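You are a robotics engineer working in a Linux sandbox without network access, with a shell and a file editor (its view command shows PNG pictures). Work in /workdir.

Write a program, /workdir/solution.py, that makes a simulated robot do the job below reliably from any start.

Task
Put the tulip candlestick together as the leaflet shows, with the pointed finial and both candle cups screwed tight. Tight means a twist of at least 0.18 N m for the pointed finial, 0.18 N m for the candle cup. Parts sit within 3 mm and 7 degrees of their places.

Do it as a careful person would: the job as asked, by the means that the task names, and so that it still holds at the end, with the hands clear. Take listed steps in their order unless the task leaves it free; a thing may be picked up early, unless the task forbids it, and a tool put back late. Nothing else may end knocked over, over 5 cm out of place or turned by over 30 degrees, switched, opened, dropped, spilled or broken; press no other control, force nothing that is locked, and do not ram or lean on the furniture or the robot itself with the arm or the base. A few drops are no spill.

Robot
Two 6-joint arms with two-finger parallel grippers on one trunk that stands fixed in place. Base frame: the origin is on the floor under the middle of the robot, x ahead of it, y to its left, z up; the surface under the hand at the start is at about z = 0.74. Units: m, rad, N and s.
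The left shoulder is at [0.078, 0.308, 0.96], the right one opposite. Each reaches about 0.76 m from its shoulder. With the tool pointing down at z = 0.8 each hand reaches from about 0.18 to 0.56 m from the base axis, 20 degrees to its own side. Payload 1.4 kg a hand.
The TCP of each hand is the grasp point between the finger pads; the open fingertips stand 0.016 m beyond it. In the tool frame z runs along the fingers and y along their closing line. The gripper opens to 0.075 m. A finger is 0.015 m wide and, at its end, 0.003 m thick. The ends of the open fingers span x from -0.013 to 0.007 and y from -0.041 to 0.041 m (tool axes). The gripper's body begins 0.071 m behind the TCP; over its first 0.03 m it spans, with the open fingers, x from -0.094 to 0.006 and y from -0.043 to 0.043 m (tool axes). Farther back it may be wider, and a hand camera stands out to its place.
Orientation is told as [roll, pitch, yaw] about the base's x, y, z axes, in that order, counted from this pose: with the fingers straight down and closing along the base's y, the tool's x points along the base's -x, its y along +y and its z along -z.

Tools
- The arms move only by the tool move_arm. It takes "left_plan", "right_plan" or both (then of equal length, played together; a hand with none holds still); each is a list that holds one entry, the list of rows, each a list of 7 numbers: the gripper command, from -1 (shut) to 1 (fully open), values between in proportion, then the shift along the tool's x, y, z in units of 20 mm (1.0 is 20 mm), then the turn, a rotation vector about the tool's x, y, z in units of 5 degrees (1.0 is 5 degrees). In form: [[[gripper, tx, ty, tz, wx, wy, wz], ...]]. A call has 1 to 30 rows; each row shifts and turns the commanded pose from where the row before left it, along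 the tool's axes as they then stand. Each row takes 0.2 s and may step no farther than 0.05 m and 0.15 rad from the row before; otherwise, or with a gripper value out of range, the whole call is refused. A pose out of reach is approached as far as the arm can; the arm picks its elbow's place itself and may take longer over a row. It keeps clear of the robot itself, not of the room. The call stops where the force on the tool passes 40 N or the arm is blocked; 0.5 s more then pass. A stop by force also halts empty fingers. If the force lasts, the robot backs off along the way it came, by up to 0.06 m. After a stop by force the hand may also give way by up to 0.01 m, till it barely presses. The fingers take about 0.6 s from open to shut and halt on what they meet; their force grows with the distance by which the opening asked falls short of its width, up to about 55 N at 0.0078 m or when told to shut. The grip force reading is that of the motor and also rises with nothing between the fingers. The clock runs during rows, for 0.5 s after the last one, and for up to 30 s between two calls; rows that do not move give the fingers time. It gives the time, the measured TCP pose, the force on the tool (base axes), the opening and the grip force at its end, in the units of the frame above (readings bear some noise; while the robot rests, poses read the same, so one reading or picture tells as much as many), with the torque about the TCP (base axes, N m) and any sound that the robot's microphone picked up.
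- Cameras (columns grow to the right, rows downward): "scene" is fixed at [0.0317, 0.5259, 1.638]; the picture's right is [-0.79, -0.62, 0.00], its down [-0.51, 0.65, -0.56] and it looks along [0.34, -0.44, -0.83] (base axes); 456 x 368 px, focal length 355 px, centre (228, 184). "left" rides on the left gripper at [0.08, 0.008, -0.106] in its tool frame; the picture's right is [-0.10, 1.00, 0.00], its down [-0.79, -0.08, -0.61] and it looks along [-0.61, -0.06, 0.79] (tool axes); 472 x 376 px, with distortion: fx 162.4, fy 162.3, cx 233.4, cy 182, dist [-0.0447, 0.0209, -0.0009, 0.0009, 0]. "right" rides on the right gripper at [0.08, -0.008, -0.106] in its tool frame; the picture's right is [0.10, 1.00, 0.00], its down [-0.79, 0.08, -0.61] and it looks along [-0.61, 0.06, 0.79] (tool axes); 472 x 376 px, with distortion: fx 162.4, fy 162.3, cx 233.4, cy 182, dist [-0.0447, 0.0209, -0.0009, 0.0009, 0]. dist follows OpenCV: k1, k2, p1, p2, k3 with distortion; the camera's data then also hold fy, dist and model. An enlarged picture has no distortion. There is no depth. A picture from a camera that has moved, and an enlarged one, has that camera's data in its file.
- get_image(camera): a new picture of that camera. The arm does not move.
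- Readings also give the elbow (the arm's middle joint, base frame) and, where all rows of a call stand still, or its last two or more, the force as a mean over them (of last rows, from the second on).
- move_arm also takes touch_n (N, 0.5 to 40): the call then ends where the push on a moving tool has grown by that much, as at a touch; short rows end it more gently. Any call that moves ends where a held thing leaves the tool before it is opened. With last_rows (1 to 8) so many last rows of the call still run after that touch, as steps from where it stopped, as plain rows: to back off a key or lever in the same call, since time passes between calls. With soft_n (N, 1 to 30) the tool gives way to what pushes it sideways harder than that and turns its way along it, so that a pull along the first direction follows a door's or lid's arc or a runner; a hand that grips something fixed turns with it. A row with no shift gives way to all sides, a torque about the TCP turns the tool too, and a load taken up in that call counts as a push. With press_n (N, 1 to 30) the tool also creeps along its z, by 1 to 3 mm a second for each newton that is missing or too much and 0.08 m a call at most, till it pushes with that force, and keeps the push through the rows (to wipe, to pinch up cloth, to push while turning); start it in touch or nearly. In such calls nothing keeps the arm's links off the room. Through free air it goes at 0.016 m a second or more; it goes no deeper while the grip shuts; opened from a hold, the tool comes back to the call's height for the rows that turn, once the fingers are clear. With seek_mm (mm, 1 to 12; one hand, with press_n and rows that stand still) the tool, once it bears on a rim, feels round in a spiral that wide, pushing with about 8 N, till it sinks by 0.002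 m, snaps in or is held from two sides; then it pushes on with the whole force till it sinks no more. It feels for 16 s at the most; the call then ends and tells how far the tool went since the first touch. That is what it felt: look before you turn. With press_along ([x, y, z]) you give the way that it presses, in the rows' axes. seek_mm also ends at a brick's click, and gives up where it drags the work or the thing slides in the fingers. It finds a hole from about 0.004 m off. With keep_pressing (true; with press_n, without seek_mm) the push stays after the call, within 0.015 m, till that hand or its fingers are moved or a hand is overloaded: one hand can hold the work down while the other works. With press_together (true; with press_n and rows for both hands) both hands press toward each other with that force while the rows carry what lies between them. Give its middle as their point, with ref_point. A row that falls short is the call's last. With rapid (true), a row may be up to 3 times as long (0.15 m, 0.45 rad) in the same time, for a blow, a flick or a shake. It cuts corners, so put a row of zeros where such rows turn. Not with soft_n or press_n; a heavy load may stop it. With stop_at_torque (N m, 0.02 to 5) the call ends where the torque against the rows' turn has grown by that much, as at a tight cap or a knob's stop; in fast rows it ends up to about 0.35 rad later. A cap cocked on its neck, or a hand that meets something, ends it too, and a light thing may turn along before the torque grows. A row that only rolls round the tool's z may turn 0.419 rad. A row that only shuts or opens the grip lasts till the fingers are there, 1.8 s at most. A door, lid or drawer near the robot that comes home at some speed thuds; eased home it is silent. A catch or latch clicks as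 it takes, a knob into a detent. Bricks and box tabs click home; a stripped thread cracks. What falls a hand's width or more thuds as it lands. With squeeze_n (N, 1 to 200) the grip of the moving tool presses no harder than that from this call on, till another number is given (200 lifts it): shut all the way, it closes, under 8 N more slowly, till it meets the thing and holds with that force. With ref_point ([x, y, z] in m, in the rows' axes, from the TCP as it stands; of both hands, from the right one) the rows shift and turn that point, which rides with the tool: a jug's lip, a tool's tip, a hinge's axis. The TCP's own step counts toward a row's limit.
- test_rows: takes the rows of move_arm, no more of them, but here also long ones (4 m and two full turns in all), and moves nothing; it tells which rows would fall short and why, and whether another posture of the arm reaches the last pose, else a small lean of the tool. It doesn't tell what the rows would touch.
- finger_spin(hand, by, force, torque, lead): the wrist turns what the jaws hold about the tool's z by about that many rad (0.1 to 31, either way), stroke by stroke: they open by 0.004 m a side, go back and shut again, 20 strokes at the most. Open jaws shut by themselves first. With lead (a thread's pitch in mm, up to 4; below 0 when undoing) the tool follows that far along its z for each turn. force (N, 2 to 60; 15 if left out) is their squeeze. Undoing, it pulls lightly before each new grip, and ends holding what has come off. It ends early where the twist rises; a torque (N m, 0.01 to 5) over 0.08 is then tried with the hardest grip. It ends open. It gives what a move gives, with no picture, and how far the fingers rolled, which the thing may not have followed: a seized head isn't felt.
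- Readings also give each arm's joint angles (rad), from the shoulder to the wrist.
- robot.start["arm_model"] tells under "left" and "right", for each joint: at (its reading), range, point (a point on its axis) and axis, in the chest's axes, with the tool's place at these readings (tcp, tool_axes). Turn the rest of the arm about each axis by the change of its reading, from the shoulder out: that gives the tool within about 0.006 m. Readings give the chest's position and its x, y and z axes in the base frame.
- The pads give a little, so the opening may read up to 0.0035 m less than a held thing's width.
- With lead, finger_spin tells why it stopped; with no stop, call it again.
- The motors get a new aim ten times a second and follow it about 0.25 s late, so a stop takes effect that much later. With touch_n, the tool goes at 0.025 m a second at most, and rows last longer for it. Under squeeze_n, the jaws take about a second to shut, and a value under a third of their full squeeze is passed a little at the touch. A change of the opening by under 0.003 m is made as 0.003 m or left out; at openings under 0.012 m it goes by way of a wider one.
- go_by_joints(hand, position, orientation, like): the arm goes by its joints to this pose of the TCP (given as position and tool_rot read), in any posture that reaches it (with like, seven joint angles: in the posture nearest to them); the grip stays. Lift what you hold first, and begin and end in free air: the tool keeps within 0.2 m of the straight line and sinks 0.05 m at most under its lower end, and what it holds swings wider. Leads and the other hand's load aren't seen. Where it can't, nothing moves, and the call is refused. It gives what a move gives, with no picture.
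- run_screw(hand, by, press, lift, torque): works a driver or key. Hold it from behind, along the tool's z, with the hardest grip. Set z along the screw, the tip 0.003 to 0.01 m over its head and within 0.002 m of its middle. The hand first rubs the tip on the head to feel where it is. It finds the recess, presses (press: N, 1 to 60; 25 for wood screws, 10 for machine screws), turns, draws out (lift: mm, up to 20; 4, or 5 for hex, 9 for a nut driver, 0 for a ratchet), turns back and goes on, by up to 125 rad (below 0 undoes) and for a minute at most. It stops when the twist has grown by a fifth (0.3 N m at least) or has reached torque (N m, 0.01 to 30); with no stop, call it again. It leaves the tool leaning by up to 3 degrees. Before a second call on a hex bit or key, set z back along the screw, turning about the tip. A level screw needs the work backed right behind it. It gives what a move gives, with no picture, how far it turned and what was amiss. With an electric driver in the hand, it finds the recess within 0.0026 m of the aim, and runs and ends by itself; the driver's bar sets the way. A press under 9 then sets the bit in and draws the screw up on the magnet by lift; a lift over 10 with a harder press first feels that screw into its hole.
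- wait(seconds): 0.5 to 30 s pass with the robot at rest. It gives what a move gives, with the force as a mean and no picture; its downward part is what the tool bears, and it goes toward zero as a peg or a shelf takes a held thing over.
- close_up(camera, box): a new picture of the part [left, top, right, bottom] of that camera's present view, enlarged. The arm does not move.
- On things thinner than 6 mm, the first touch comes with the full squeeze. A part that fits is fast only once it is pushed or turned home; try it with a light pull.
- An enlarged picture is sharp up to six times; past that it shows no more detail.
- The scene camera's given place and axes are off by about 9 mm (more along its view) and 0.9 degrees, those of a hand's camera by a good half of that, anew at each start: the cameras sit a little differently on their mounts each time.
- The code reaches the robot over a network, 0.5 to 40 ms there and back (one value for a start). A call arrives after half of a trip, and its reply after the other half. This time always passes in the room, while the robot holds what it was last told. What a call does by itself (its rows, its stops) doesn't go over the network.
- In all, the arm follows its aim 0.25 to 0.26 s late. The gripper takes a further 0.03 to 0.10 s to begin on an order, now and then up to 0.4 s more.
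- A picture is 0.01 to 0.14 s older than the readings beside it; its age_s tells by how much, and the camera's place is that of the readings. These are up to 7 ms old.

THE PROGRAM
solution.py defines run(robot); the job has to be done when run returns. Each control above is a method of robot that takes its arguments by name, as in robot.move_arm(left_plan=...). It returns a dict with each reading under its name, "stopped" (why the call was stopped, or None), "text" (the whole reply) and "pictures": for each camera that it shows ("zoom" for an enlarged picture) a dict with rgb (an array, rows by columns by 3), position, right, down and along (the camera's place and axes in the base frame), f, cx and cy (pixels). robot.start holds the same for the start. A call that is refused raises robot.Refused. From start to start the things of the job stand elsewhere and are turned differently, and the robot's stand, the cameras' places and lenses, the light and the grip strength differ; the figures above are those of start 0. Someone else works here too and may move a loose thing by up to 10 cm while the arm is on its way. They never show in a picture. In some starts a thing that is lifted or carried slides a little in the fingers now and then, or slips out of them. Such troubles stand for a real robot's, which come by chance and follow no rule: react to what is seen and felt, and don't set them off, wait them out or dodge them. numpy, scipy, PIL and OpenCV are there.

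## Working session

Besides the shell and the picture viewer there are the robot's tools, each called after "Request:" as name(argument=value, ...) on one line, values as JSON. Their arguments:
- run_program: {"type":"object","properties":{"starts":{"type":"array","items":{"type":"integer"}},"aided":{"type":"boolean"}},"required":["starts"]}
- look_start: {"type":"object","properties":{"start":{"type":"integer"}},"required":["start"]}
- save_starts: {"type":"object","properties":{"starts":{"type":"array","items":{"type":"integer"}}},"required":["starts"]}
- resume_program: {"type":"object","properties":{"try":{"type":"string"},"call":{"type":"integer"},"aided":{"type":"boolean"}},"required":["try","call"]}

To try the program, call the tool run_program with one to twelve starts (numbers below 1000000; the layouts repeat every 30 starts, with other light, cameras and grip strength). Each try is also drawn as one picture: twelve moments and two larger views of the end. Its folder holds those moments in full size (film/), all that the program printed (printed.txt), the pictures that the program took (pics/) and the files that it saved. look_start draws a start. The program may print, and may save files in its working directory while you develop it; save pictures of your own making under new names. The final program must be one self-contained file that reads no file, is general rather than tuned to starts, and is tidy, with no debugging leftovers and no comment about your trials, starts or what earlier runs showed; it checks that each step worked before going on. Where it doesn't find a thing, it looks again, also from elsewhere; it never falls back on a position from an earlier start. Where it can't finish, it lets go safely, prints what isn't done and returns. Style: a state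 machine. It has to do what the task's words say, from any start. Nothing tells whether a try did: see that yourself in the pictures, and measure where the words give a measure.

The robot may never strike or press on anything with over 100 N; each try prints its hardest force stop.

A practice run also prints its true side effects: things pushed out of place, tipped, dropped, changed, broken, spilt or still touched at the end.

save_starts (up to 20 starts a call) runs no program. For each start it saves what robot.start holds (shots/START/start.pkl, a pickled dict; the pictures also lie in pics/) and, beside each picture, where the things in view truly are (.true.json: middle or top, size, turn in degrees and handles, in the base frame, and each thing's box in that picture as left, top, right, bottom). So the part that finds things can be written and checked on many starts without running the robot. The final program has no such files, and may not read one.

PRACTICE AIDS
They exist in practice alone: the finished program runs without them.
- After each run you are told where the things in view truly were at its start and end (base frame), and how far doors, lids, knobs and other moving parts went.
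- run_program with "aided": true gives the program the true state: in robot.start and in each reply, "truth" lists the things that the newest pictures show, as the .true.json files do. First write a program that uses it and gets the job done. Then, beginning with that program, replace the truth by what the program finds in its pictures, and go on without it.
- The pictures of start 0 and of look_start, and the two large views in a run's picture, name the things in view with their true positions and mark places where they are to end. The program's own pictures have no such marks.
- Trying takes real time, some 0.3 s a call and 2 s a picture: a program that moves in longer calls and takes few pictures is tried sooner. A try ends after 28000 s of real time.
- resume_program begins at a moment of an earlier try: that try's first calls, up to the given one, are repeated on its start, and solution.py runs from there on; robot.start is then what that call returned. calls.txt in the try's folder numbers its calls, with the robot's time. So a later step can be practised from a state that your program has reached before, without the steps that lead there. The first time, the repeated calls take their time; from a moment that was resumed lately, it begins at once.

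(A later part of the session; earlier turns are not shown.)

```bash
cd /workdir; cat src/a_head.py src/b_parts.py
```

```text
"""Puts the tulip candlestick together.

One hand carries a part while the other watches from the side. Parts are found and aligned by fitting
the edges of their shapes to the hand cameras' pictures. `Job` is the state machine.
"""
import itertools
import re
from dataclasses import dataclass

import cv2
import numpy as np
from scipy.optimize import least_squares
from scipy.spatial import ConvexHull, cKDTree

MM = 0.001
DEG = np.pi / 180
UP = np.array([0.0, 0.0, 1.0])
TABLE = 0.74
TRAY = TABLE + 6 * MM
CLOTH = np.array([108.0, 130.0, 115.0])
WIDE_OPEN = 75 * MM


class Setback(Exception):
    """A step did not go as planned."""


# ---------------------------------------------------------------- geometry

def unit(v):
    v = np.asarray(v, float)
    return v / np.maximum(np.linalg.norm(v, axis=-1, keepdims=True), 1e-12)


def turn(vector):
    return cv2.Rodrigues(np.array(vector, float))[0]


def turn_of(axes):
    skew = (axes - axes.T)[[2, 0, 1], [1, 2, 0]] / 2
    return skew if np.trace(axes) > 2.999 else cv2.Rodrigues(np.array(axes))[0].ravel()


def pose(position=(0, 0, 0), axes=np.eye(3)):
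    T = np.eye(4)
    T[:3, :3], T[:3, 3] = axes, position
    return T


def upright(position, yaw=0.0):
    return pose(position, turn(yaw * UP))


def squared(axes):
    u, _, v = np.linalg.svd(np.array(axes, float).T)
    return u @ v


def inv(T):
    return pose(-T[:3, :3].T @ T[:3, 3], T[:3, :3].T)


def apply(T, points):
    return np.asarray(points, float) @ T[:3, :3].T + T[:3, 3]


def moved(T, step, centre):
    """T shifted by step[:3] and turned by step[3:] about `centre`, both in base axes."""
    return pose(centre + step[:3], turn(step[3:])) @ pose(-centre) @ T


def blend(A, B, share):
    return pose(A[:3, 3] + share * (B[:3, 3] - A[:3, 3]), turn(share * turn_of(B[:3, :3] @ A[:3, :3].T)) @ A[:3, :3])


def apart(A, B):
    """Distance and angle between two poses."""
    return np.linalg.norm(A[:3, 3] - B[:3, 3]), np.linalg.norm(turn_of(A[:3, :3] @ B[:3, :3].T))


def heading(v):
    return np.arctan2(v[1], v[0])


def towards(yaw):
    return np.array([np.cos(yaw), np.sin(yaw), 0.0])


def wrap(angle, period=2 * np.pi):
    return (angle + period / 2) % period - period / 2


def tilt_of(T):
    return np.arccos(np.clip(T[2, 2], -1, 1))


def leaning(v):
    """The least turn that takes the upward direction to v."""
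    return turn(unit(np.cross(UP, v)) * np.arccos(np.clip(unit(v)[2], -1, 1)))


def lifted(T, height):
    return pose(height * UP) @ T


def backed(T, distance):
    """The hand's pose T drawn back along its fingers."""
    return T @ pose(-distance * UP)


def hand_axes(yaw, pitch=0.0):
    """Tool axes with the fingers pointing down, leaning by `pitch` towards `yaw`."""
    return turn(yaw * UP) @ turn([0, -pitch, 0]) @ np.diag([-1.0, 1.0, -1.0])


def thinned(points, spacing):
    return points[np.sort(np.unique(np.round(points / spacing), axis=0, return_index=True)[1])]


# ---------------------------------------------------------------- shapes
# A solid has corners, a skin of points all over it, and edges.
# An edge row holds: point, tangent, the normals of its two faces, whether it is a crease, its spacing.

class Lathe:
    """A turned solid. The profile (r, z in mm) runs out along the bottom, up the outside and back in."""

    def __init__(self, profile, lines=(), spacing=1.0):
        self.a = np.array(profile, float) * MM
        self.b = np.roll(self.a, -1, axis=0)
        along = unit(self.b - self.a)
        self.n = np.stack([along[:, 1], -along[:, 0]], 1)
        self.spacing = spacing * MM
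        rows = []
        for j, (r, z) in enumerate(self.a):
            if r > 0:
                count = int(max(12, 2 * np.pi * r / self.spacing))
                angle = np.arange(count) * 2 * np.pi / count
                out = np.stack([np.cos(angle), np.sin(angle), 0 * angle], 1)
                crease = self.n[j - 1] @ self.n[j] < 0.8 or j in lines
                faces = [n[0] * out + n[1] * UP for n in (self.n[j - 1], self.n[j])]
                rows.append(np.hstack([r * out + z * UP, np.cross(UP, out), *faces,
                                       np.tile([crease, self.spacing], (count, 1))]))
        self.edges = np.vstack(rows)
        self.corners = self.edges[::4, :3]
        rz = np.linspace(self.a, self.b, 12).reshape(-1, 2)
        self.skin = thinned(np.vstack([rz[:, :1] * towards(a) + rz[:, 1:] * UP for a in np.arange(48) * np.pi / 24]), 6 * MM)

    def flanks(self, eye):
        """Edge rows along the lines where the curved sides turn away from the eye."""
        far = max(np.hypot(*eye[:2]), 1e-6)
        rows = [np.zeros((0, 14))]
        for a, b, n in zip(self.a, self.b, self.n):
            cosine = (n[0] * a[0] - n[1] * (eye[2] - a[1])) / (n[0] * far) if n[0] > 0.05 else 1
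            if abs(cosine) >= 1:
                continue
            count = max(1, round(np.linalg.norm(b - a) / self.spacing))
            rz = a + (np.arange(count)[:, None] + 0.5) / count * (b - a)
            for angle in heading(eye) + np.arccos(cosine) * np.array([-1, 1]):
                out = towards(angle)
                normal = n[0] * out + n[1] * UP
                rest = np.concatenate([n[0] * UP - n[1] * out, normal, normal, [1, self.spacing]])
                rows.append(np.hstack([rz[:, :1] * out + rz[:, 1:] * UP, np.tile(rest, (count, 1))]))
        return np.vstack(rows)

    def hides(self, p, eye):
        d = eye - p
        (nr, nz), c = self.n.T, (self.n * self.a).sum(1)
        k0, k1 = c - nz * p[:, 2:], -nz * d[:, 2:]
        dd, pd, pp = [(u[:, :2] * v[:, :2]).sum(1)[:, None] for u, v in ((d, d), (p, d), (p, p))]
        A, B, C = nr ** 2 * dd - k1 ** 2, nr ** 2 * pd - k0 * k1, nr ** 2 * pp - k0 ** 2
        disc = np.where(nr == 0, 0, B ** 2 - A * C)
        A = np.where(np.abs(A) < 1e-15, 1e-15, A)
        low, high = np.minimum(self.a, self.b) - 1e-6, np.maximum(self.a, self.b) + 1e-6
        hidden = np.zeros(len(p), bool)
        for sign in (-1, 1):
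            t = (-B + sign * np.sqrt(np.abs(disc))) / A
            r, z = np.sqrt(np.abs(pp + 2 * pd * t + dd * t * t)), p[:, 2:] + t * d[:, 2:]
            hidden |= ((disc >= 0) & (t > 0) & (t < 1) & (r > low[:, 0]) & (r < high[:, 0])
                       & (z > low[:, 1]) & (z < high[:, 1])).any(1)
        return hidden


class Block:
    """A convex solid given by its corners (mm). `drawn` adds closed lines on faces as (normal, corners)."""

    def __init__(self, corners, drawn=(), spacing=1.0, creases=True):
        self.corners = np.array(corners, float) * MM
        hull = ConvexHull(self.corners)
        self.planes = np.unique(hull.equations.round(9), axis=0)
        shares = np.array([(i, j, 24 - i - j) for i in range(25) for j in range(25 - i)]) / 24
        self.skin = thinned(np.vstack([self.corners, *shares @ self.corners[hull.simplices]]), (5 + spacing) * MM)
        lines = []
        for i, face in enumerate(hull.simplices):
            for k, j in enumerate(hull.neighbors[i]):
                n1, n2 = hull.equations[i, :3], hull.equations[j, :3]
                if j > i and n1 @ n2 < 0.9999:
                    lines.append((*self.corners[np.delete(face, k)], n1, n2, creases and n1 @ n2 < 0.9))
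        for normal, loop in drawn:
            loop = np.array(loop, float) * MM
            lines += [(a, b, normal, normal, True) for a, b in zip(loop, np.roll(loop, -1, axis=0))]
        rows = []
        for a, b, n1, n2, crease in lines:
            count = max(1, round(np.linalg.norm(b - a) / (spacing * MM)))
            rest = np.concatenate([unit(b - a), n1, n2, [crease, spacing * MM]])
            rows.append(np.hstack([a + (np.arange(count)[:, None] + 0.5) / count * (b - a), np.tile(rest, (count, 1))]))
        self.edges = np.vstack(rows)

    def flanks(self, eye):
        return np.zeros((0, 14))

    def hides(self, p, eye):
        height = p @ self.planes[:, :3].T + self.planes[:, 3]
        rate = (eye - p) @ self.planes[:, :3].T
        t = -height / np.where(np.abs(rate) < 1e-12, 1e-12, rate)
        return np.where(rate < 0, t, 0).max(1).clip(0) < np.where(rate >= 0, t, 1).min(1).clip(None, 1)


class Shape(list):
    """Solids with their poses in one rigid frame."""

    @classmethod
    def of(cls, *solids):
        return cls((solid, np.eye(4)) for solid in solids)

    def __add__(self, other):
        return Shape([*self, *other])

    def placed(self, T):
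        return Shape((solid, T @ place) for solid, place in self)

    def at(self, x, y=0, z=0):
        return self.placed(pose(np.array([x, y, z]) * MM))

    def corners(self):
        return np.vstack([apply(place, solid.corners) for solid, place in self])

    def skin(self):
        return np.vstack([apply(place, solid.skin) for solid, place in self])

    def hides(self, points, eye):
        hidden = np.zeros(len(points), bool)
        for solid, place in self:
            back = inv(place)
            hidden[~hidden] = solid.hides(apply(back, points[~hidden]), apply(back, eye))
        return hidden

    def outline(self, eye):
        """The edges that face the eye, as rows of point, tangent, outward normal and spacing."""
        found = []
        for solid, place in self:
            local, fixed = apply(inv(place), eye), solid.edges
            one, two = [((local - fixed[:, :3]) * fixed[:, i:i + 3]).sum(1) > 0 for i in (6, 9)]
            rows = np.vstack([fixed[(one != two) | (one & (fixed[:, 12] > 0))], solid.flanks(local)])
            axes = place[:3, :3].T
            found.append(np.column_stack([apply(place, rows[:, :3]), rows[:, 3:6] @ axes,
                                          unit(rows[:, 6:9] + rows[:, 9:12]) @ axes, rows[:, 13]]))
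        return np.vstack(found)


def oblong(x, y, z):
    return [(i * x / 2, j * y / 2, z) for i, j in ((1, 1), (-1, 1), (-1, -1), (1, -1))]


def turned(*profile, **options):
    return Shape.of(Lathe(profile, **options))


def stud(bottom, top):
    return turned((0, bottom), (2.85, bottom), (2.85, top - 1), (2, top), (0, top), spacing=0.6)


def rod(x0, x1):
    section = [(i * y, 7 + j * z) for i in (-1, 1) for j in (-1, 1) for y, z in ((4.9, 3.2), (2.2, 5.9))]
    return Shape.of(Block([(x, y, z) for x in (x0, x1) for y, z in section], spacing=1.5))


def finger(side):
    tip = [(6.4, 0, 15), (-4.1, 0, 15), (6.4, 2.8, 15), (-4.1, 2.8, 15)]
    waist = [(5.6, -0.6, -6.5), (-22.6, 0, -6.5), (5.6, 6.8, -6.5), (-22.6, 5.4, -6.5)]
    root = [(7.7, 3, -56), (-72.9, 4.7, -56), (7.7, 24.2, -56), (-72.9, 12.3, -56)]
    return Shape.of(*[Block(np.array(corners) * [1, side, 1], spacing=spacing, creases=False)
                      for corners, spacing in ((tip + waist, 0.5), (waist + root, 1.5))])


FINGERS = finger(1), finger(-1)
PALM = Shape.of(Block(list(itertools.product((-94, 12), (-55, 55), (-66, -200))), spacing=10))
CAMERA = Shape.of(Block(list(itertools.product((55, 105), (-32, 32), (-88, -135))), spacing=10))


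def fingers(gap):
    return FINGERS[0].placed(pose([0, gap / 2, 0])) + FINGERS[1].placed(pose([0, -gap / 2, 0]))


# ---------------------------------------------------------------- the candlestick (sizes in mm)

@dataclass(eq=False)
class Kind:
    name: str
    shape: Shape
    colour: str
    side: str = 'left'      # the hand on whose side it is laid out
    width: float = 0        # between the fingers
    grip_z: float = 0       # height on the part at which the pads take it
    grip_depth: float = 8   # how far beyond the TCP that point lies
    squeeze: float = 20     # N
    pitches: tuple = (12, 20, 28, 35, 0, -12)
    clear: float = 0        # height over its seat from which it is clear of the candlestick
    entry: float = 0        # height over its seat at which the close fit begins
    thread: float = 0       # height over its seat that is left to screw down
    rests: tuple = (90,)    # the tilts in degrees, other than upright, at which it can rest
    rights: float = 0       # the tilt from which it tips upright by itself
    round: bool = True
    reversible: bool = False

    def __post_init__(self):
        corners = self.shape.corners()
        self.height = corners[:, 2].max()
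        self.radius = np.hypot(*corners[:, :2].T).max()
        self.middle = self.height / 2 * UP
        self.size = np.linalg.norm(corners - self.middle, axis=1).max()
        self.standoff = self.height - self.grip_z * MM + 45 * MM
        skin = self.shape.skin()
        self.core = self.middle + 0.8 * (skin[::max(1, len(skin) // 50)] - self.middle)

    def box(self, T, spare=0.0):
        """Points round the part at pose T, with room to spare."""
        corners = self.shape.corners()
        return apply(T, list(itertools.product(*zip(corners.min(0) - spare, corners.max(0) + spare))))

    def resting(self, axes, spot):
        """The pose with these axes in which the part rests on `spot`, its middle over it."""
        lowest = (self.shape.corners() @ axes[2]).min()
        return pose(spot - axes @ self.middle * [1, 1, 0] - lowest * UP, axes)

    def grip(self, T):
        """The point at which the pads take the part when it rests in pose T, and its width there."""
        if self is ARM and tilt_of(T) > 45 * DEG:
            return np.array([0, 6 * np.sign(T[2, 1]), 7]) * MM, 14 * MM
        if self is CUP and tilt_of(T) > 140 * DEG:
            return 7 * MM * UP, 23 * MM
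        return self.grip_z * MM * UP, self.width * MM


STEM = turned((0, 1.3), (72, 1.3), (72, 7.3), (62, 12.1), (60.5, 12), (50, 18.2), (40, 21.8), (17.8, 24.3), (17.8, 25.3),
              (17.1, 27), (7.8, 27), (7.8, 94), (0, 94), lines=(4,), spacing=1.5) + stud(106.3, 120.7)
KEY = Shape.of(Block(oblong(12.7, 9.2, 94) + oblong(12.7, 9.2, 102.7) + oblong(10.2, 6.5, 106.3), spacing=0.5))
HUB = Shape.of(Block(oblong(33, 28, 0) + oblong(33, 28, 14), drawn=[(UP, oblong(14.4, 10.4, 14))]))
BOSS = turned((0, 0), (10.5, 0), (12, 1.5), (12, 12.5), (10.5, 14), (0, 14)) + stud(14, 36)
SPAN = 85
THREAD_PITCH = 1.0
TIGHT = 0.37    # N m as read, which leaves the twist asked when the wrist's friction is taken off

FOOT = Kind('foot', STEM, 'brass', width=15.8, grip_z=72, grip_depth=4, squeeze=200, pitches=(30, 36, 42), rests=())
BALL = Kind('ball', turned((10.3, 0), (15.9, 0), (20.4, 4.2), (23.3, 9.2), (24.9, 15.2), (25.8, 20.3), (26.4, 21),
                           (25.8, 21.7), (24.9, 26.8), (23.3, 32.8), (20.4, 37.8), (15.9, 42), (10.3, 42), (8.5, 39.5),
                           (8.5, 2.5)),
            'red', width=51, grip_z=21, grip_depth=9, clear=93, entry=79, rests=(90, 75, 60), rights=20, reversible=True)
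COLLAR = Kind('collar', turned((10.3, 0), (15.5, 0), (16, 1.2), (16, 3.8), (14.6, 6), (15.3, 9), (16, 12), (15.3, 15),
                               (14.6, 18), (16, 19.8), (16, 24), (10.4, 24), (8.5, 21.5), (8.5, 2.5)),
              'brass', width=31, grip_z=15, clear=51, entry=37, rights=30, reversible=True)
ARM = Kind('arm', HUB + rod(16.5, 74) + rod(-16.5, -74) + BOSS.at(SPAN) + BOSS.at(-SPAN),
           'brass', width=28, grip_z=9, grip_depth=9, squeeze=40, clear=27, entry=12.5, rights=42, round=False)
FINIAL = Kind('finial', turned((3.3, 0), (13, 0), (13, 15), (15, 20), (15, 28), (9.9, 35.8), (2, 44), (0, 44), (0, 16),
                               (2.9, 16), (2.9, 1)),
              'brass', width=29, grip_z=24, grip_depth=6, clear=12.7, entry=12.7, thread=6, rests=(87,), rights=18)
DISH = Kind('drip dish', turned((3.4, 0), (19.5, 0), (29, 7.3), (29, 16), (26, 16), (25, 7.5), (3.4, 7.5)),
            'red', width=57, grip_z=12, grip_depth=9, clear=22, entry=22, rests=(90, 180), rights=75)
CUP = Kind('candle cup', turned((3.3, 0), (11.5, 0), (11.9, 14), (19, 14.9), (20.5, 16.3), (20.5, 18), (15.5, 18.5),
                                (15.6, 32), (13.9, 40), (10.9, 40), (9.5, 38), (9.5, 19), (0, 19), (0, 16), (2.9, 16),
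                                (2.9, 1)),
           'brass', 'right', width=30.2, grip_z=31, grip_depth=9, clear=14, entry=14, thread=4, rests=(61, 107, 180), rights=15)
CANDLE = Kind('candle', turned((0, 0), (8.5, 0), (9, 1.3), (9, 58), (4, 64), (0, 64)),
              'white', 'right', width=17, grip_z=40, grip_depth=6, squeeze=12, clear=21, entry=21, rights=5)
SHADE = Kind('shade', turned((17, 0), (20, 0), (19.8, 20.5), (20.7, 21.4), (26.2, 33), (29.5, 41.3), (30, 49),
                             (27.8, 57.7), (25.4, 68), (24.7, 76.7), (26, 85.4), (29.3, 91.7), (27, 92), (22.3, 77),
                             (27, 50), (16.5, 22), (16.5, 1)),
             'red', 'right', width=57, grip_z=47, grip_depth=4, clear=71, entry=21, rests=(79, 91, 180), rights=10)
PARTS = ARM, SHADE, BALL, DISH, CANDLE, CUP, FINIAL, COLLAR


@dataclass(eq=False)
class Step:
    kind: Kind
    x: float
    z: float

    @property
    def seat(self):
        return self.over(0)

    def solids(self):
        return self.kind.shape.placed(self.seat)

    def over(self, height):
        """The part's pose in the foot's frame, `height` mm over its seat."""
        return pose(np.array([self.x, 0, self.z + height]) * MM)


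STEPS = [Step(BALL, 0, 28), Step(COLLAR, 0, 70), Step(ARM, 0, 94), Step(FINIAL, 0, 108)] + [
    Step(kind, x, z) for kind, z in ((DISH, 108), (CUP, 116), (CANDLE, 135), (SHADE, 135)) for x in (SPAN, -SPAN)]


@dataclass(eq=False)
class Thing:
    """A part with its pose: in the base frame, or in the tool frame while it is held."""
    kind: Kind
    T: np.ndarray

    def solids(self):
        return self.kind.shape.placed(self.T)

    @property
    def middle(self):
        return apply(self.T, self.kind.middle)
```

```bash
cd /workdir; cat src/c_vision.py src/d_arm.py
```

```text
# ---------------------------------------------------------------- vision

class Picture:
    """A picture without distortion, with its colour gradients."""
    OPPONENT = np.array([[0.33, 0.34, 0.33], [1.0, -1.0, 0.0], [0.5, 0.5, -1.0]], np.float32)

    def __init__(self, data, balance=(1, 1, 1)):
        self.f, self.centre = data['f'], np.array([data['cx'], data['cy']]) - 0.5
        rgb, self.dist = np.asarray(data['rgb']), data.get('dist')
        if self.dist is not None:
            lens = np.array([[self.f, 0, self.centre[0]], [0, data['fy'], self.centre[1]], [0, 0, 1]])
            plain = lens.copy()
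            plain[1, 1] = self.f
            rgb = cv2.undistort(rgb, lens, np.array(self.dist, float), None, plain)
        self.rgb = rgb.astype(np.float32) * np.array(balance, np.float32)
        self.size = np.array(rgb.shape[1::-1])
        colour = cv2.GaussianBlur(self.rgb @ self.OPPONENT.T, (0, 0), 0.9)
        self.gx = cv2.Sobel(colour, cv2.CV_32F, 1, 0, scale=0.125)
        self.gy = cv2.Sobel(colour, cv2.CV_32F, 0, 1, scale=0.125)
        self.maps = self.masks = None

    def project(self, points):
        return points[..., :2] / np.maximum(points[..., 2:], 1e-3) * self.f + self.centre

    def distorted(self, uv):
        square = (((uv - self.centre) / self.f) ** 2).sum(-1, keepdims=True)
        return self.centre + 0.5 + (uv - self.centre) * (1 + self.dist[0] * square + self.dist[1] * square ** 2)

    def inside(self, uv, margin=3):
        return ((uv > margin) & (uv < self.size - 1 - margin)).all(-1)

    @staticmethod
    def sample(image, uv):
        uv = uv.astype(np.float32)
        return cv2.remap(image, uv[..., 0], uv[..., 1], cv2.INTER_LINEAR)

    def mask(self, colour):
        if self.masks is None:
            hue, sat, value = cv2.split(cv2.cvtColor(cv2.GaussianBlur(self.rgb, (0, 0), 0.8), cv2.COLOR_RGB2HSV))
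            hue = (hue + 90) % 360 - 90
            thick, broad = [cv2.morphologyEx(self.rgb[..., 2], cv2.MORPH_OPEN, np.ones((n, n))) for n in (3, 15)]
            self.masks = {name: found.astype(np.float32) for name, found in dict(
                brass=(hue > 25) & (hue < 68) & (value > 25) & ((sat > 0.47) | (sat > 0.3) & (value > 200)) | (value > 215),
                red=(hue > -60) & (value > 20) & ((hue < 5) & (sat > 0.1) | (hue < 18) & (sat > 0.4)),
                white=(sat < 0.17) * ((thick - broad) / 40).clip(0, 1),
                tray=(hue > 25) & (hue < 65) & (sat > 0.14) & (sat < 0.45) & (value > 35),
                green=(hue > 85) & (hue < 200) & (sat > 0.07) & (value > 35)).items()}
        return self.masks[colour]

    def edges_across(self, uv, normal, reach):
        """For each point the strongest edges along its normal: offsets in pixels and qualities from 0 to 1."""
        steps = np.arange(-reach - 1, reach + 2)
        where = uv[:, None] + steps[None, :, None] * normal[:, None]
        gx, gy = self.sample(self.gx, where), self.sample(self.gy, where)
        nx, ny = normal[:, None, None, 0], normal[:, None, None, 1]
        across, along = np.linalg.norm(gx * nx + gy * ny, axis=2), np.linalg.norm(gy * nx - gx * ny, axis=2)
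        before, here, after = across[:, :-2], across[:, 1:-1], across[:, 2:]
        strength = np.where((here >= before) & (here > after), here - 2 * along[:, 1:-1], 0).clip(0)
        offset = steps[1:-1] + (0.5 * (after - before) / np.maximum(2 * here - before - after, 1e-6)).clip(-1, 1)
        best = np.argsort(-strength, axis=1)[:, :4]
        strength = np.take_along_axis(strength, best, 1)
        return np.take_along_axis(offset, best, 1), strength ** 2 / (strength ** 2 + 9)

    def edge_maps(self):
        """At half size, for eight directions: how much more of an edge there is than round about."""
        if self.maps is None:
            maps = []
            for angle in np.arange(8) * np.pi / 8:
                c, s = np.float32(np.cos(angle)), np.float32(np.sin(angle))
                strength = (np.linalg.norm(self.gx * c + self.gy * s, axis=2)
                            - 1.5 * np.linalg.norm(self.gy * c - self.gx * s, axis=2)).clip(0)
                quality = cv2.GaussianBlur(cv2.dilate(strength ** 2 / (strength ** 2 + 16), np.ones((3, 3))), (0, 0), 1.2)
                maps.append((quality - 0.7 * cv2.blur(quality, (17, 17)))[::2, ::2])
            self.maps = np.array(maps)
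        return self.maps


class Rigid:
    """Something whose pose a fit may change, with its uncertainty in mm and degrees."""

    def __init__(self, T, side=1e-3, up=1e-3, tilt=1e-3, yaw=1e-3):
        self.T = T
        self.loosen(side, up, tilt, yaw)

    def loosen(self, side=1e-3, up=1e-3, tilt=1e-3, yaw=1e-3):
        self.weight = 1 / np.array([side * MM, side * MM, up * MM, tilt * DEG, tilt * DEG, yaw * DEG]) ** 2
        return self


class Body(Rigid):
    def __init__(self, shape, T, *spread):
        super().__init__(T, *spread)
        self.shape, self.support, self.count = shape, 0.0, 0

    def solids(self):
        return self.shape.placed(self.T)


class View(Rigid):
    """Pictures from one camera pose, widest first. `gripper` is the camera's own hand in its frame."""

    def __init__(self, T, pictures, gripper):
        super().__init__(T)
        self.pictures, self.gripper = pictures, gripper

    def pixels(self, picture, points):
        return picture.project(apply(inv(self.T), points))

    def rays(self, picture, uv):
        return unit(np.column_stack([(uv - picture.centre) / picture.f, np.ones(len(uv))]) @ self.T[:3, :3].T)

    def sight(self, solids, screens, pictures):
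        """Per picture the visible edge points, their pixels and normals, and how far they move per metre."""
        eye, axes = self.T[:3, 3], self.T[:3, :3]
        rows = solids.outline(eye)
        local = (rows[:, :3] - eye) @ axes
        screens = solids + screens + self.gripper.placed(self.T)
        left = local[:, 2] > 0.02
        for picture in pictures[::-1]:
            uv = picture.project(local)
            inside = left & picture.inside(uv)
            left &= ~inside
            stride = np.maximum(1, np.round(2.5 * local[:, 2] / (picture.f * rows[:, 9])))
            use = np.flatnonzero(inside & (np.arange(len(rows)) % stride == 0))
            probe = rows[use, :3] + 0.15 * MM * rows[use, 6:9] + 0.3 * MM * unit(eye - rows[use, :3])
            use = use[~screens.hides(probe, eye)]
            if len(use) > 2:
                plane = np.cross(local[use], rows[use, 3:6] @ axes)
                plane /= np.maximum(np.linalg.norm(plane[:, :2], axis=1, keepdims=True), 1e-12)
                yield picture, rows[use, :3], uv[use], plane[:, :2], plane * picture.f / local[use, 2:] @ axes.T

    def slide(self, solids, reach, screens=Shape()):
        """The sideways shift, up to `reach`, that lays the outline best on the picture, and its score."""
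        for picture, points, uv, normal, _ in self.sight(solids, screens, self.pictures[-1:]):
            depth = apply(inv(self.T), points.mean(0))[2]
            n = int(min(60, reach * picture.f / depth / 2)) + 1
            maps = np.pad(picture.edge_maps(), ((0, 0), (n, n + 1), (n, n + 1)))
            bins = np.round(np.arctan2(normal[:, 1], normal[:, 0]) / np.pi * 8).astype(int) % 8
            total = np.zeros((2 * n + 1, 2 * n + 1), np.float32)
            for b, (u, v) in zip(bins, np.round(uv / 2).astype(int)):
                total += maps[b, v:v + 2 * n + 1, u:u + 2 * n + 1]
            v, u = np.unravel_index(total.argmax(), total.shape)
            return self.T[:3, :2] @ (np.array([u, v]) - n) * 2 * depth / picture.f, total.max() / (len(uv) + 10)
        return np.zeros(3), 0.0

    def cover(self, picture, solids):
        image = np.zeros(picture.size[::-1], np.uint8)
        for solid, place in solids:
            uv = self.pixels(picture, apply(place, solid.corners)).clip(-5000, 5000)
            cv2.fillConvexPoly(image, cv2.convexHull(uv.round().astype(np.int32)), 1)
        return image

    def colour_match(self, solids, colour):
        """How much more the colour fills the shape than its surroundings, and the share of it in view."""
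        picture = self.pictures[0]
        shape, free = self.cover(picture, solids), self.cover(picture, self.gripper.placed(self.T)) == 0
        inner = (shape > 0) & free
        outer = (cv2.dilate(shape, np.ones((13, 13))) > cv2.dilate(shape, np.ones((5, 5)))) & free
        if inner.sum() < 10 or outer.sum() < 10:
            return 0.0, 0.0
        framed = picture.inside(self.pixels(picture, solids.corners()), 0).mean()
        mask = picture.mask(colour)
        return mask[inner].mean() - mask[outer].mean(), framed * inner.sum() / shape.sum()


FINE = (10, 9), (6, 9), (4, 9), (3, 9)
COARSE = (5, 1), (3, 1), *FINE


def fit(bodies, views, screens=Shape(), passes=COARSE):
    """Moves bodies and views, each within its uncertainty, until the edges agree with the pictures.

    A pass is the search range in pixels and the number of each view's pictures that it uses.
    """
    items = bodies + views
    weight = np.concatenate([item.weight for item in items])
    total = np.zeros(len(weight))
    for reach, levels in passes:
        centres = [body.T[:3, 3] for body in bodies] + [bodies[0].T[:3, 3]] * len(views)
        found = []
        for (b, body), (v, view) in itertools.product(enumerate(bodies), enumerate(views, len(bodies))):
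            others = sum((other.solids() for other in bodies if other is not body), screens)
            for picture, points, uv, normal, pull in view.sight(body.solids(), others, view.pictures[:levels]):
                J = np.zeros((len(uv), len(weight)))
                for k, sign in ((b, 1), (v, -1)):
                    J[:, 6 * k:6 * k + 6] = sign * np.hstack([pull, np.cross(points - centres[k], pull)])
                found.append((J, *picture.edges_across(uv, normal, reach), np.full(len(uv), b)))
        if not found:
            continue
        J, offset, quality, owner = [np.concatenate(column) for column in zip(*found)]
        step = np.zeros(len(weight))
        for width in np.geomspace(reach / 2, max(0.7, reach / 6), 8):
            miss = offset - (J @ step)[:, None]
            like = quality * np.exp(-0.5 * (miss / width) ** 2)
            like /= (like.sum(1, keepdims=True) + 0.3) * 8 * width ** 2
            step += np.linalg.solve((J.T * like.sum(1)) @ J + np.diag(weight),
                                    J.T @ (like * miss).sum(1) - weight * (total + step))
        total += step
        for item, change, centre in zip(items, step.reshape(-1, 6), centres):
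            item.T = moved(item.T, change, centre)
        agreement = (quality * np.exp(-0.5 * (offset - (J @ step)[:, None]) ** 2)).max(1)
        for b, body in enumerate(bodies):
            body.count = (owner == b).sum()
            body.support = agreement[owner == b].sum() / (body.count + 5)
    return bodies[0]


def best_fit(shape, starts, spread, view, reach, screens=Shape(), level=False):
    """The best of the fits that begin at the given poses, each first slid across the picture (`level`: at one height)."""
    results = []
    for T in starts:
        shift, score = view.slide(shape.placed(T), reach, screens)
        if level:
            ray = apply(T, shape.corners().mean(0)) + shift - view.T[:3, 3]
            shift = shift - ray * shift[2] / ray[2]
        results.append((score, pose(shift) @ T))
    results.sort(key=lambda result: -result[0])
    bodies = [fit([Body(shape, T, *spread)], [view], screens, FINE) for _, T in results[:3]]
    return max(bodies, key=lambda body: body.support)


# ---------------------------------------------------------------- the arms

class Chain:
    """The six joints of an arm as the robot believes them to be."""
    JOINTS = [0, 1, 3, 4, 5, 6]

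    def __init__(self, start, side):
        model = start['arm_model'][side]
        chest = pose(start['chest position'], squared(start['chest axes']))
        self.rest, self.range, points, axes = [np.array(model[key])[self.JOINTS] for key in ('at', 'range', 'point', 'axis')]
        self.points, self.axes = apply(chest, points), unit(axes @ chest[:3, :3].T)
        self.tool = chest @ pose(model['tcp'], squared(model['tool_axes']))

    def walk(self, q):
        R, t, axes, points = np.eye(3), np.zeros(3), [], []
        for point, axis, angle in zip(self.points, self.axes, q - self.rest):
            axes.append(R @ axis)
            points.append(R @ point + t)
            R = R @ turn(axis * angle)
            t = points[-1] - R @ point
        return pose(t, R) @ self.tool, np.array(axes), np.array(points)

    def forward(self, q):
        return self.walk(q)[0]

    def solve(self, T, q):
        """The joint angles near `q` that come closest to T, and by how much they miss it."""
        for _ in range(25):
            now, axes, points = self.walk(q)
            miss = np.concatenate([T[:3, 3] - now[:3, 3], turn_of(T[:3, :3] @ now[:3, :3].T)])
            if np.abs(miss).max() < 2e-5:
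                break
            J = np.hstack([np.cross(axes, now[:3, 3] - points), axes]).T
            step = np.linalg.solve(J.T @ J + 1e-4 * np.eye(6), J.T @ miss)
            q = np.clip(q + step * min(1, 0.5 / np.abs(step).max()), *self.range.T)
        return q, np.abs(miss).max()


class Arm:
    """Moves one arm to true poses. `error` holds its joints' offsets and the shift of its base."""
    SHAKE = np.array([0.012, 0.02, -0.02, 0.02, 0.02, 0.02])
    PLAY = np.array([0.008, 0.014, 0.022, 0.02, 0.006, 0.014])
    TREMBLE = np.array([0.007, 0, 0, 0, 0.007, 0.012])
    MARGIN = np.array([[0.05, 0.05, 0.3, 0.04, 0.05, 0.05], [-0.05, -0.05, -0.04, -0.04, -0.05, -0.05]])
    adrift, came, grasped = False, np.zeros(6), 0.0

    def __init__(self, robot, side):
        self.robot, self.side = robot, side
        self.chain = Chain(robot.start, side)
        self.error, self.droop, self.balance = np.zeros(9), np.zeros(6), np.ones(3)
        self.opening, self.load, self.q = WIDE_OPEN, None, self.chain.rest
        self.command = self.read(robot.start)
        self.goal = self.aim = self.q
        self.mount = self.given_mount = inv(self.command) @ self.camera_of(robot.start['pictures'][side])

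    # -------- where the hand is

    def read(self, reply):
        self.gap, self.moment = reply[self.side + '_finger_gap'], np.array(reply[self.side + '_moment'])
        roll, pitch, yaw = reply[self.side + '_tool_rot']
        reported = pose(reply[self.side + '_position'], hand_axes(yaw, -pitch) @ turn([-roll, 0, 0]))
        self.joints = list(reply[self.side + '_joint angles'])
        self.q = self.chain.solve(reported, np.array(self.joints)[Chain.JOINTS])[0]
        return reported

    def true(self, q, error=None):
        error = self.error if error is None else error
        return pose(error[6:]) @ self.chain.forward(q + error[:6])

    @property
    def T(self):
        return self.true(self.q)

    @property
    def shoulder(self):
        return self.chain.points[0] + self.error[6:]

    def bearing(self, point):
        return heading(point - self.shoulder)

    def distance(self, point):
        return np.hypot(*(point - self.shoulder)[:2])

    def solve(self, T, near=None):
        """The joint readings that bring the hand to T, or None."""
        q, miss = self.chain.solve(pose(-self.error[6:]) @ T, self.chain.rest if near is None else near + self.error[:6])
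        low, high = self.chain.range.T + self.MARGIN
        q = q - self.error[:6]
        return q if miss < 1e-4 and (q > low).all() and (q < high).all() and not self.cramped(q) else None

    def cramped(self, q):
        """Whether the elbow is folded, or the camera drawn in, so far that the arm may meet the robot's shoulders."""
        x, y, z = (self.chain.forward(q) @ self.given_mount)[:3, 3]
        return q[2] > 149 * DEG or np.linalg.norm([x - 0.05, max(0, abs(y) - 0.3), z - 0.93]) < 0.105

    def reaches(self, *poses):
        return all(self.solve(T) is not None for T in poses)

    def hand(self, gap=None):
        return fingers(self.gap if gap is None else gap) + PALM

    def holds(self):
        return self.load is not None and abs(self.gap - self.grasped) < 4 * MM

    def bulk(self, gap=None):
        """Points all over the hand and its load, in the tool frame."""
        return (self.hand(gap) + CAMERA + (self.load.solids() if self.load else Shape())).skin()

    # -------- moving

    def play(self, aims, **options):
        """Sends the joints through the given aims, a row for each. Tells whether it got through them all."""
        aims, alarms = list(aims), 0
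        while aims:
            rows, command = [], self.command
            for aim in aims[:30]:
                step = inv(command) @ self.chain.forward(aim)
                command = command @ step
                rows.append([2 * self.opening / WIDE_OPEN - 1, *step[:3, 3] / 0.02, *turn_of(step[:3, :3]) / (5 * DEG)])
            reply = self.robot.move_arm(**{self.side + '_plan': [np.array(rows).tolist()]}, **options)
            before, reported, stop = self.q, self.read(reply), reply['stopped']
            self.came = self.q - before
            self.adrift |= 'short by' in reply['text']
            if not stop:
                self.command, self.aim, aims = self.chain.forward(aim), aim, aims[30:]
            elif 'left the tool' in stop and (self.holds() or 'squeeze_n' in options) and alarms < 3:
                row = re.search(r'row (\d+)', stop)
                aims, alarms = aims[min(int(row[1]) if row else 1, len(rows)) - 1:], alarms + 1
                self.command, aims = reported, self.between(self.q, aims[0]) + aims[1:]
            else:
                self.command, self.goal, self.aim = reported, self.q, self.q
                if 'stop_at_torque' in options:
                    return False
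                self.droop = np.zeros(6)
                raise Setback(f'the {self.side} arm was stopped: {stop}')
        return True

    def anchor(self):
        """After a row that fell short, tells the robot outright which pose is meant, or else to stay where it is."""
        adrift, self.adrift = self.adrift, False
        for _ in range(2 * adrift):
            R = self.command[:3, :3] @ hand_axes(0).T
            angles = [np.arctan2(R[2, 1], R[2, 2]), -np.arcsin(R[2, 0]), np.arctan2(R[1, 0], R[0, 0])]
            try:
                self.read(self.robot.go_by_joints(hand=self.side, position=self.command[:3, 3].tolist(),
                                                  orientation=angles, like=self.joints))
                return
            except self.robot.Refused:
                self.command, self.goal, self.aim = self.chain.forward(self.q), self.q, self.q

    def between(self, start, end, stride=35 * MM, swing=0.125):
        far, angle = apart(self.chain.forward(start), self.chain.forward(end))
        count = int(max(far / stride, angle / swing, np.abs(end - start).max() / 0.15)) + 1
        return list(np.linspace(start, end, count + 1)[1:])

    def follow(self, path, shake=(0, 0, 0, 0, 0, 0), fade=0):
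        """Follows joint angles. Shaking the joints, less and less for `fade` more rows, frees them of friction."""
        path = np.array(path) + np.linspace(self.aim - self.goal, self.droop, len(path) + 1)[1:]
        left = np.arange(len(path) + fade)[::-1]
        aims = np.vstack([path, *path[-1:].repeat(fade, 0)]) + np.outer(np.minimum(1, left / max(fade, 1)) * (-1) ** left, shake)
        self.goal = path[-1] - self.droop
        self.play([aim for a, b in zip([self.aim, *aims], aims) for aim in self.between(a, b, 48 * MM, 0.146)])

    def trace(self, poses):
        path = [self.goal]
        for T in poses:
            path.append(self.solve(T, path[-1]))
            if path[-1] is None:
                raise Setback(f'the {self.side} arm cannot reach that far')
        return path[1:]

    def glide(self, T, stride=15 * MM, **shaking):
        """Moves the hand in a straight line."""
        start = self.true(self.goal)
        far, angle = apart(start, T)
        count = int(max(far / stride, angle / 0.08)) + 1
        self.follow(self.trace([blend(start, T, (i + 1) / count) for i in range(count)]), **shaking)

    def glide_first(self, poses, stride=15 * MM):
        """Glides to the first of the poses that is within reach, if any is."""
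        for T in poses:
            if self.solve(T, self.goal) is not None:
                return self.glide(T, stride)

    def sweep(self, poses, **options):
        """Goes through poses that lie up to 0.4 rad apart, a row for each."""
        path = self.trace(poses)
        self.goal = path[-1]
        return self.play([q + self.droop for q in path], rapid=True, **options)

    def nudge(self, T):
        """A short move from where the hand really is, allowing for the joints to lag as they do now."""
        lag = self.aim - self.q
        onward = self.came * (self.trace([T])[0] - self.q) > 1e-5
        self.goal, self.droop = self.q, lag - ~onward * np.clip(lag - self.droop, -self.PLAY, self.PLAY) / 2
        self.glide(T, 10 * MM, shake=self.TREMBLE, fade=2)

    def settle(self, T, within):
        for _ in range(4):
            if apart(self.T, T)[0] > within:
                self.nudge(T)

    def creep(self, T, way=-UP):
        """Closes in on T along `way` in ever shorter steps, keeping to the line. Tells whether it got there."""
        lefts = []
        while len(lefts) < 5 or lefts[-5] - lefts[-1] > 1.5 * MM:
            lefts.append((T - self.T)[:3, 3] @ way)
            if lefts[-1] < 1 * MM:
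                return True
            self.nudge(pose(-way * max(0, lefts[-1] - np.clip(0.4 * lefts[-1], 3 * MM, 15 * MM))) @ T)
        return False

    def fingers_to(self, opening, squeeze=200):
        self.opening = min(opening, WIDE_OPEN)
        self.play([self.aim], squeeze_n=squeeze)

    def close_on(self, kind):
        if self.opening == 0:  # fingers that have just lost their hold may still be on their way
            self.play([self.aim] * 9, squeeze_n=kind.squeeze)
        else:
            self.fingers_to(0, kind.squeeze)
        self.grasped = self.gap

    def let_go(self, back, spare=22 * MM):
        """Opens the fingers if they grip something and draws the hand back along them, as far as it can."""
        self.load = None
        if self.opening == 0 and self.gap > 4 * MM:
            self.fingers_to(self.gap + spare)
        self.goal, self.droop = self.q, np.zeros(6)
        self.glide_first([backed(self.T, back), lifted(backed(self.T, back / 2), back / 2), lifted(self.T, back / 2)])

    def raised(self, q, bulk, floor):
        """A posture near q with all of the hand above `floor`, drawn in towards the shoulder where it must be."""
        T = self.true(q)
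        lift = max(0, floor - apply(T, bulk)[:, 2].min()) * UP
        options = (self.solve(pose(lift - back * towards(self.bearing(T[:3, 3]))) @ T, q) for back in np.arange(0, 0.25, 0.02))
        return next((option for option in options if option is not None), q)

    def travel(self, T, scenery):
        """Takes the hand to T by the lowest way that keeps clear of the scenery."""
        self.anchor()
        goal, bulk = self.solve(T), self.bulk()
        if goal is None:
            raise Setback(f'the {self.side} arm cannot reach that far')
        ends = [self.true(self.goal), T]
        rooms = np.array([scenery.room(apply(end, bulk)) for end in ends])
        short = np.hypot(*(ends[0] - T)[:2, 3]) < 0.06
        ways = []
        for floor in [0] * int(short) + [0.865, 0.9, 0.94, 0.98, 1.01]:
            corners = [self.goal, self.raised(self.goal, bulk, floor), self.raised(goal, bulk, floor), goal]
            path = [q for a, b in zip(corners, corners[1:]) for q in self.between(a, b, (22 if self.load else 35) * MM)]
            spare = min(scenery.room(apply(via, bulk)) - min(25 * MM, *rooms + [0.25 * apart(via, end)[0] for end in ends])
                        for via in map(self.true, path))
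            ways.append((spare, path))
            if spare > -2 * MM:
                break
        spare, path = max(ways, key=lambda way: way[0])
        if spare < -15 * MM:
            raise Setback(f'the {self.side} arm has no free way')
        self.droop = self.droop * short
        self.follow(path)
        self.anchor()

    # -------- looking

    @staticmethod
    def camera_of(data):
        return pose(data['position'], squared([data['right'], data['down'], data['along']]))

    def look(self, *targets):
        """A view with the whole picture and an enlarged one for each set of points."""
        data = self.robot.get_image(camera=self.side)['pictures'][self.side]
        self.q = self.chain.solve(self.camera_of(data) @ inv(self.given_mount), self.q)[0]
        view = View(self.T @ self.mount, [Picture(data, self.balance)], self.hand().placed(inv(self.mount)))
        for points in targets:
            view = self.enlarge(view, points)
        return view

    def enlarge(self, view, points):
        whole = view.pictures[0]
        uv = whole.distorted(view.pixels(whole, points).clip(0, whole.size))
        half = whole.size / 2 * np.clip(((np.ptp(uv, axis=0) + 8) / whole.size).max(), 1 / 6, 1)
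        middle = np.clip((uv.min(0) + uv.max(0)) / 2, half, whole.size - half)
        box = np.concatenate([middle - half, middle + half]).clip(0).tolist()
        data = self.robot.close_up(camera=self.side, box=box)['pictures']['zoom']
        return View(view.T, view.pictures + [Picture(data, self.balance)], view.gripper)

    def tune_camera(self):
        """Sets the white balance by the cloth and the camera's true mount by the fingers. Tells whether it saw them."""
        picture = self.look().pictures[0]
        cloth = picture.rgb[picture.mask('green') > 0]
        if len(cloth) > 1000:
            self.balance = self.balance * CLOTH / np.median(cloth, axis=0)
        shape, T = fingers(self.gap), self.T
        view = self.look(apply(T, [(x, y, z) for x, z in ((0.01, 0.03), (-0.03, -0.02)) for y in (-0.06, 0.06)]))
        view.gripper = Shape()
        starts = [pose(shift * view.T[:3, 2]) @ T for shift in (-6 * MM, 0, 6 * MM)]
        seen = best_fit(shape, starts, (4, 4, 0.35, 0.35), view, 16 * MM)
        if seen.support > 0.35:
            self.mount = inv(seen.T) @ view.T
        return seen.support > 0.35

    def aimed(self, point, yaw, slope, distance, offset=18 * DEG):
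        """The hand's pose for seeing `point` along `yaw`, `slope` down from level, `offset` beside the fingers' line."""
        axes = hand_axes(yaw, np.pi / 2 - slope - offset)
        eye = point - distance * (np.cos(slope) * towards(yaw) - np.sin(slope) * UP)
        return pose(eye - axes @ self.mount[:3, 3], axes)


class Scenery:
    """What a hand has to keep clear of: the given points, the table and the robot's trunk."""

    def __init__(self, *clouds):
        self.tree = cKDTree(np.vstack([np.zeros((1, 3)), *clouds]))

    def gap(self, points):
        """How far the points are from everything but the table."""
        trunk = np.maximum(points[:, 0] - 0.115, points[:, 2] - 0.93).min()
        return min(self.tree.query(points, distance_upper_bound=0.08)[0].min(), 0.08, trunk)

    def room(self, points):
        return min(self.gap(points), points[:, 2].min() - TABLE)
```

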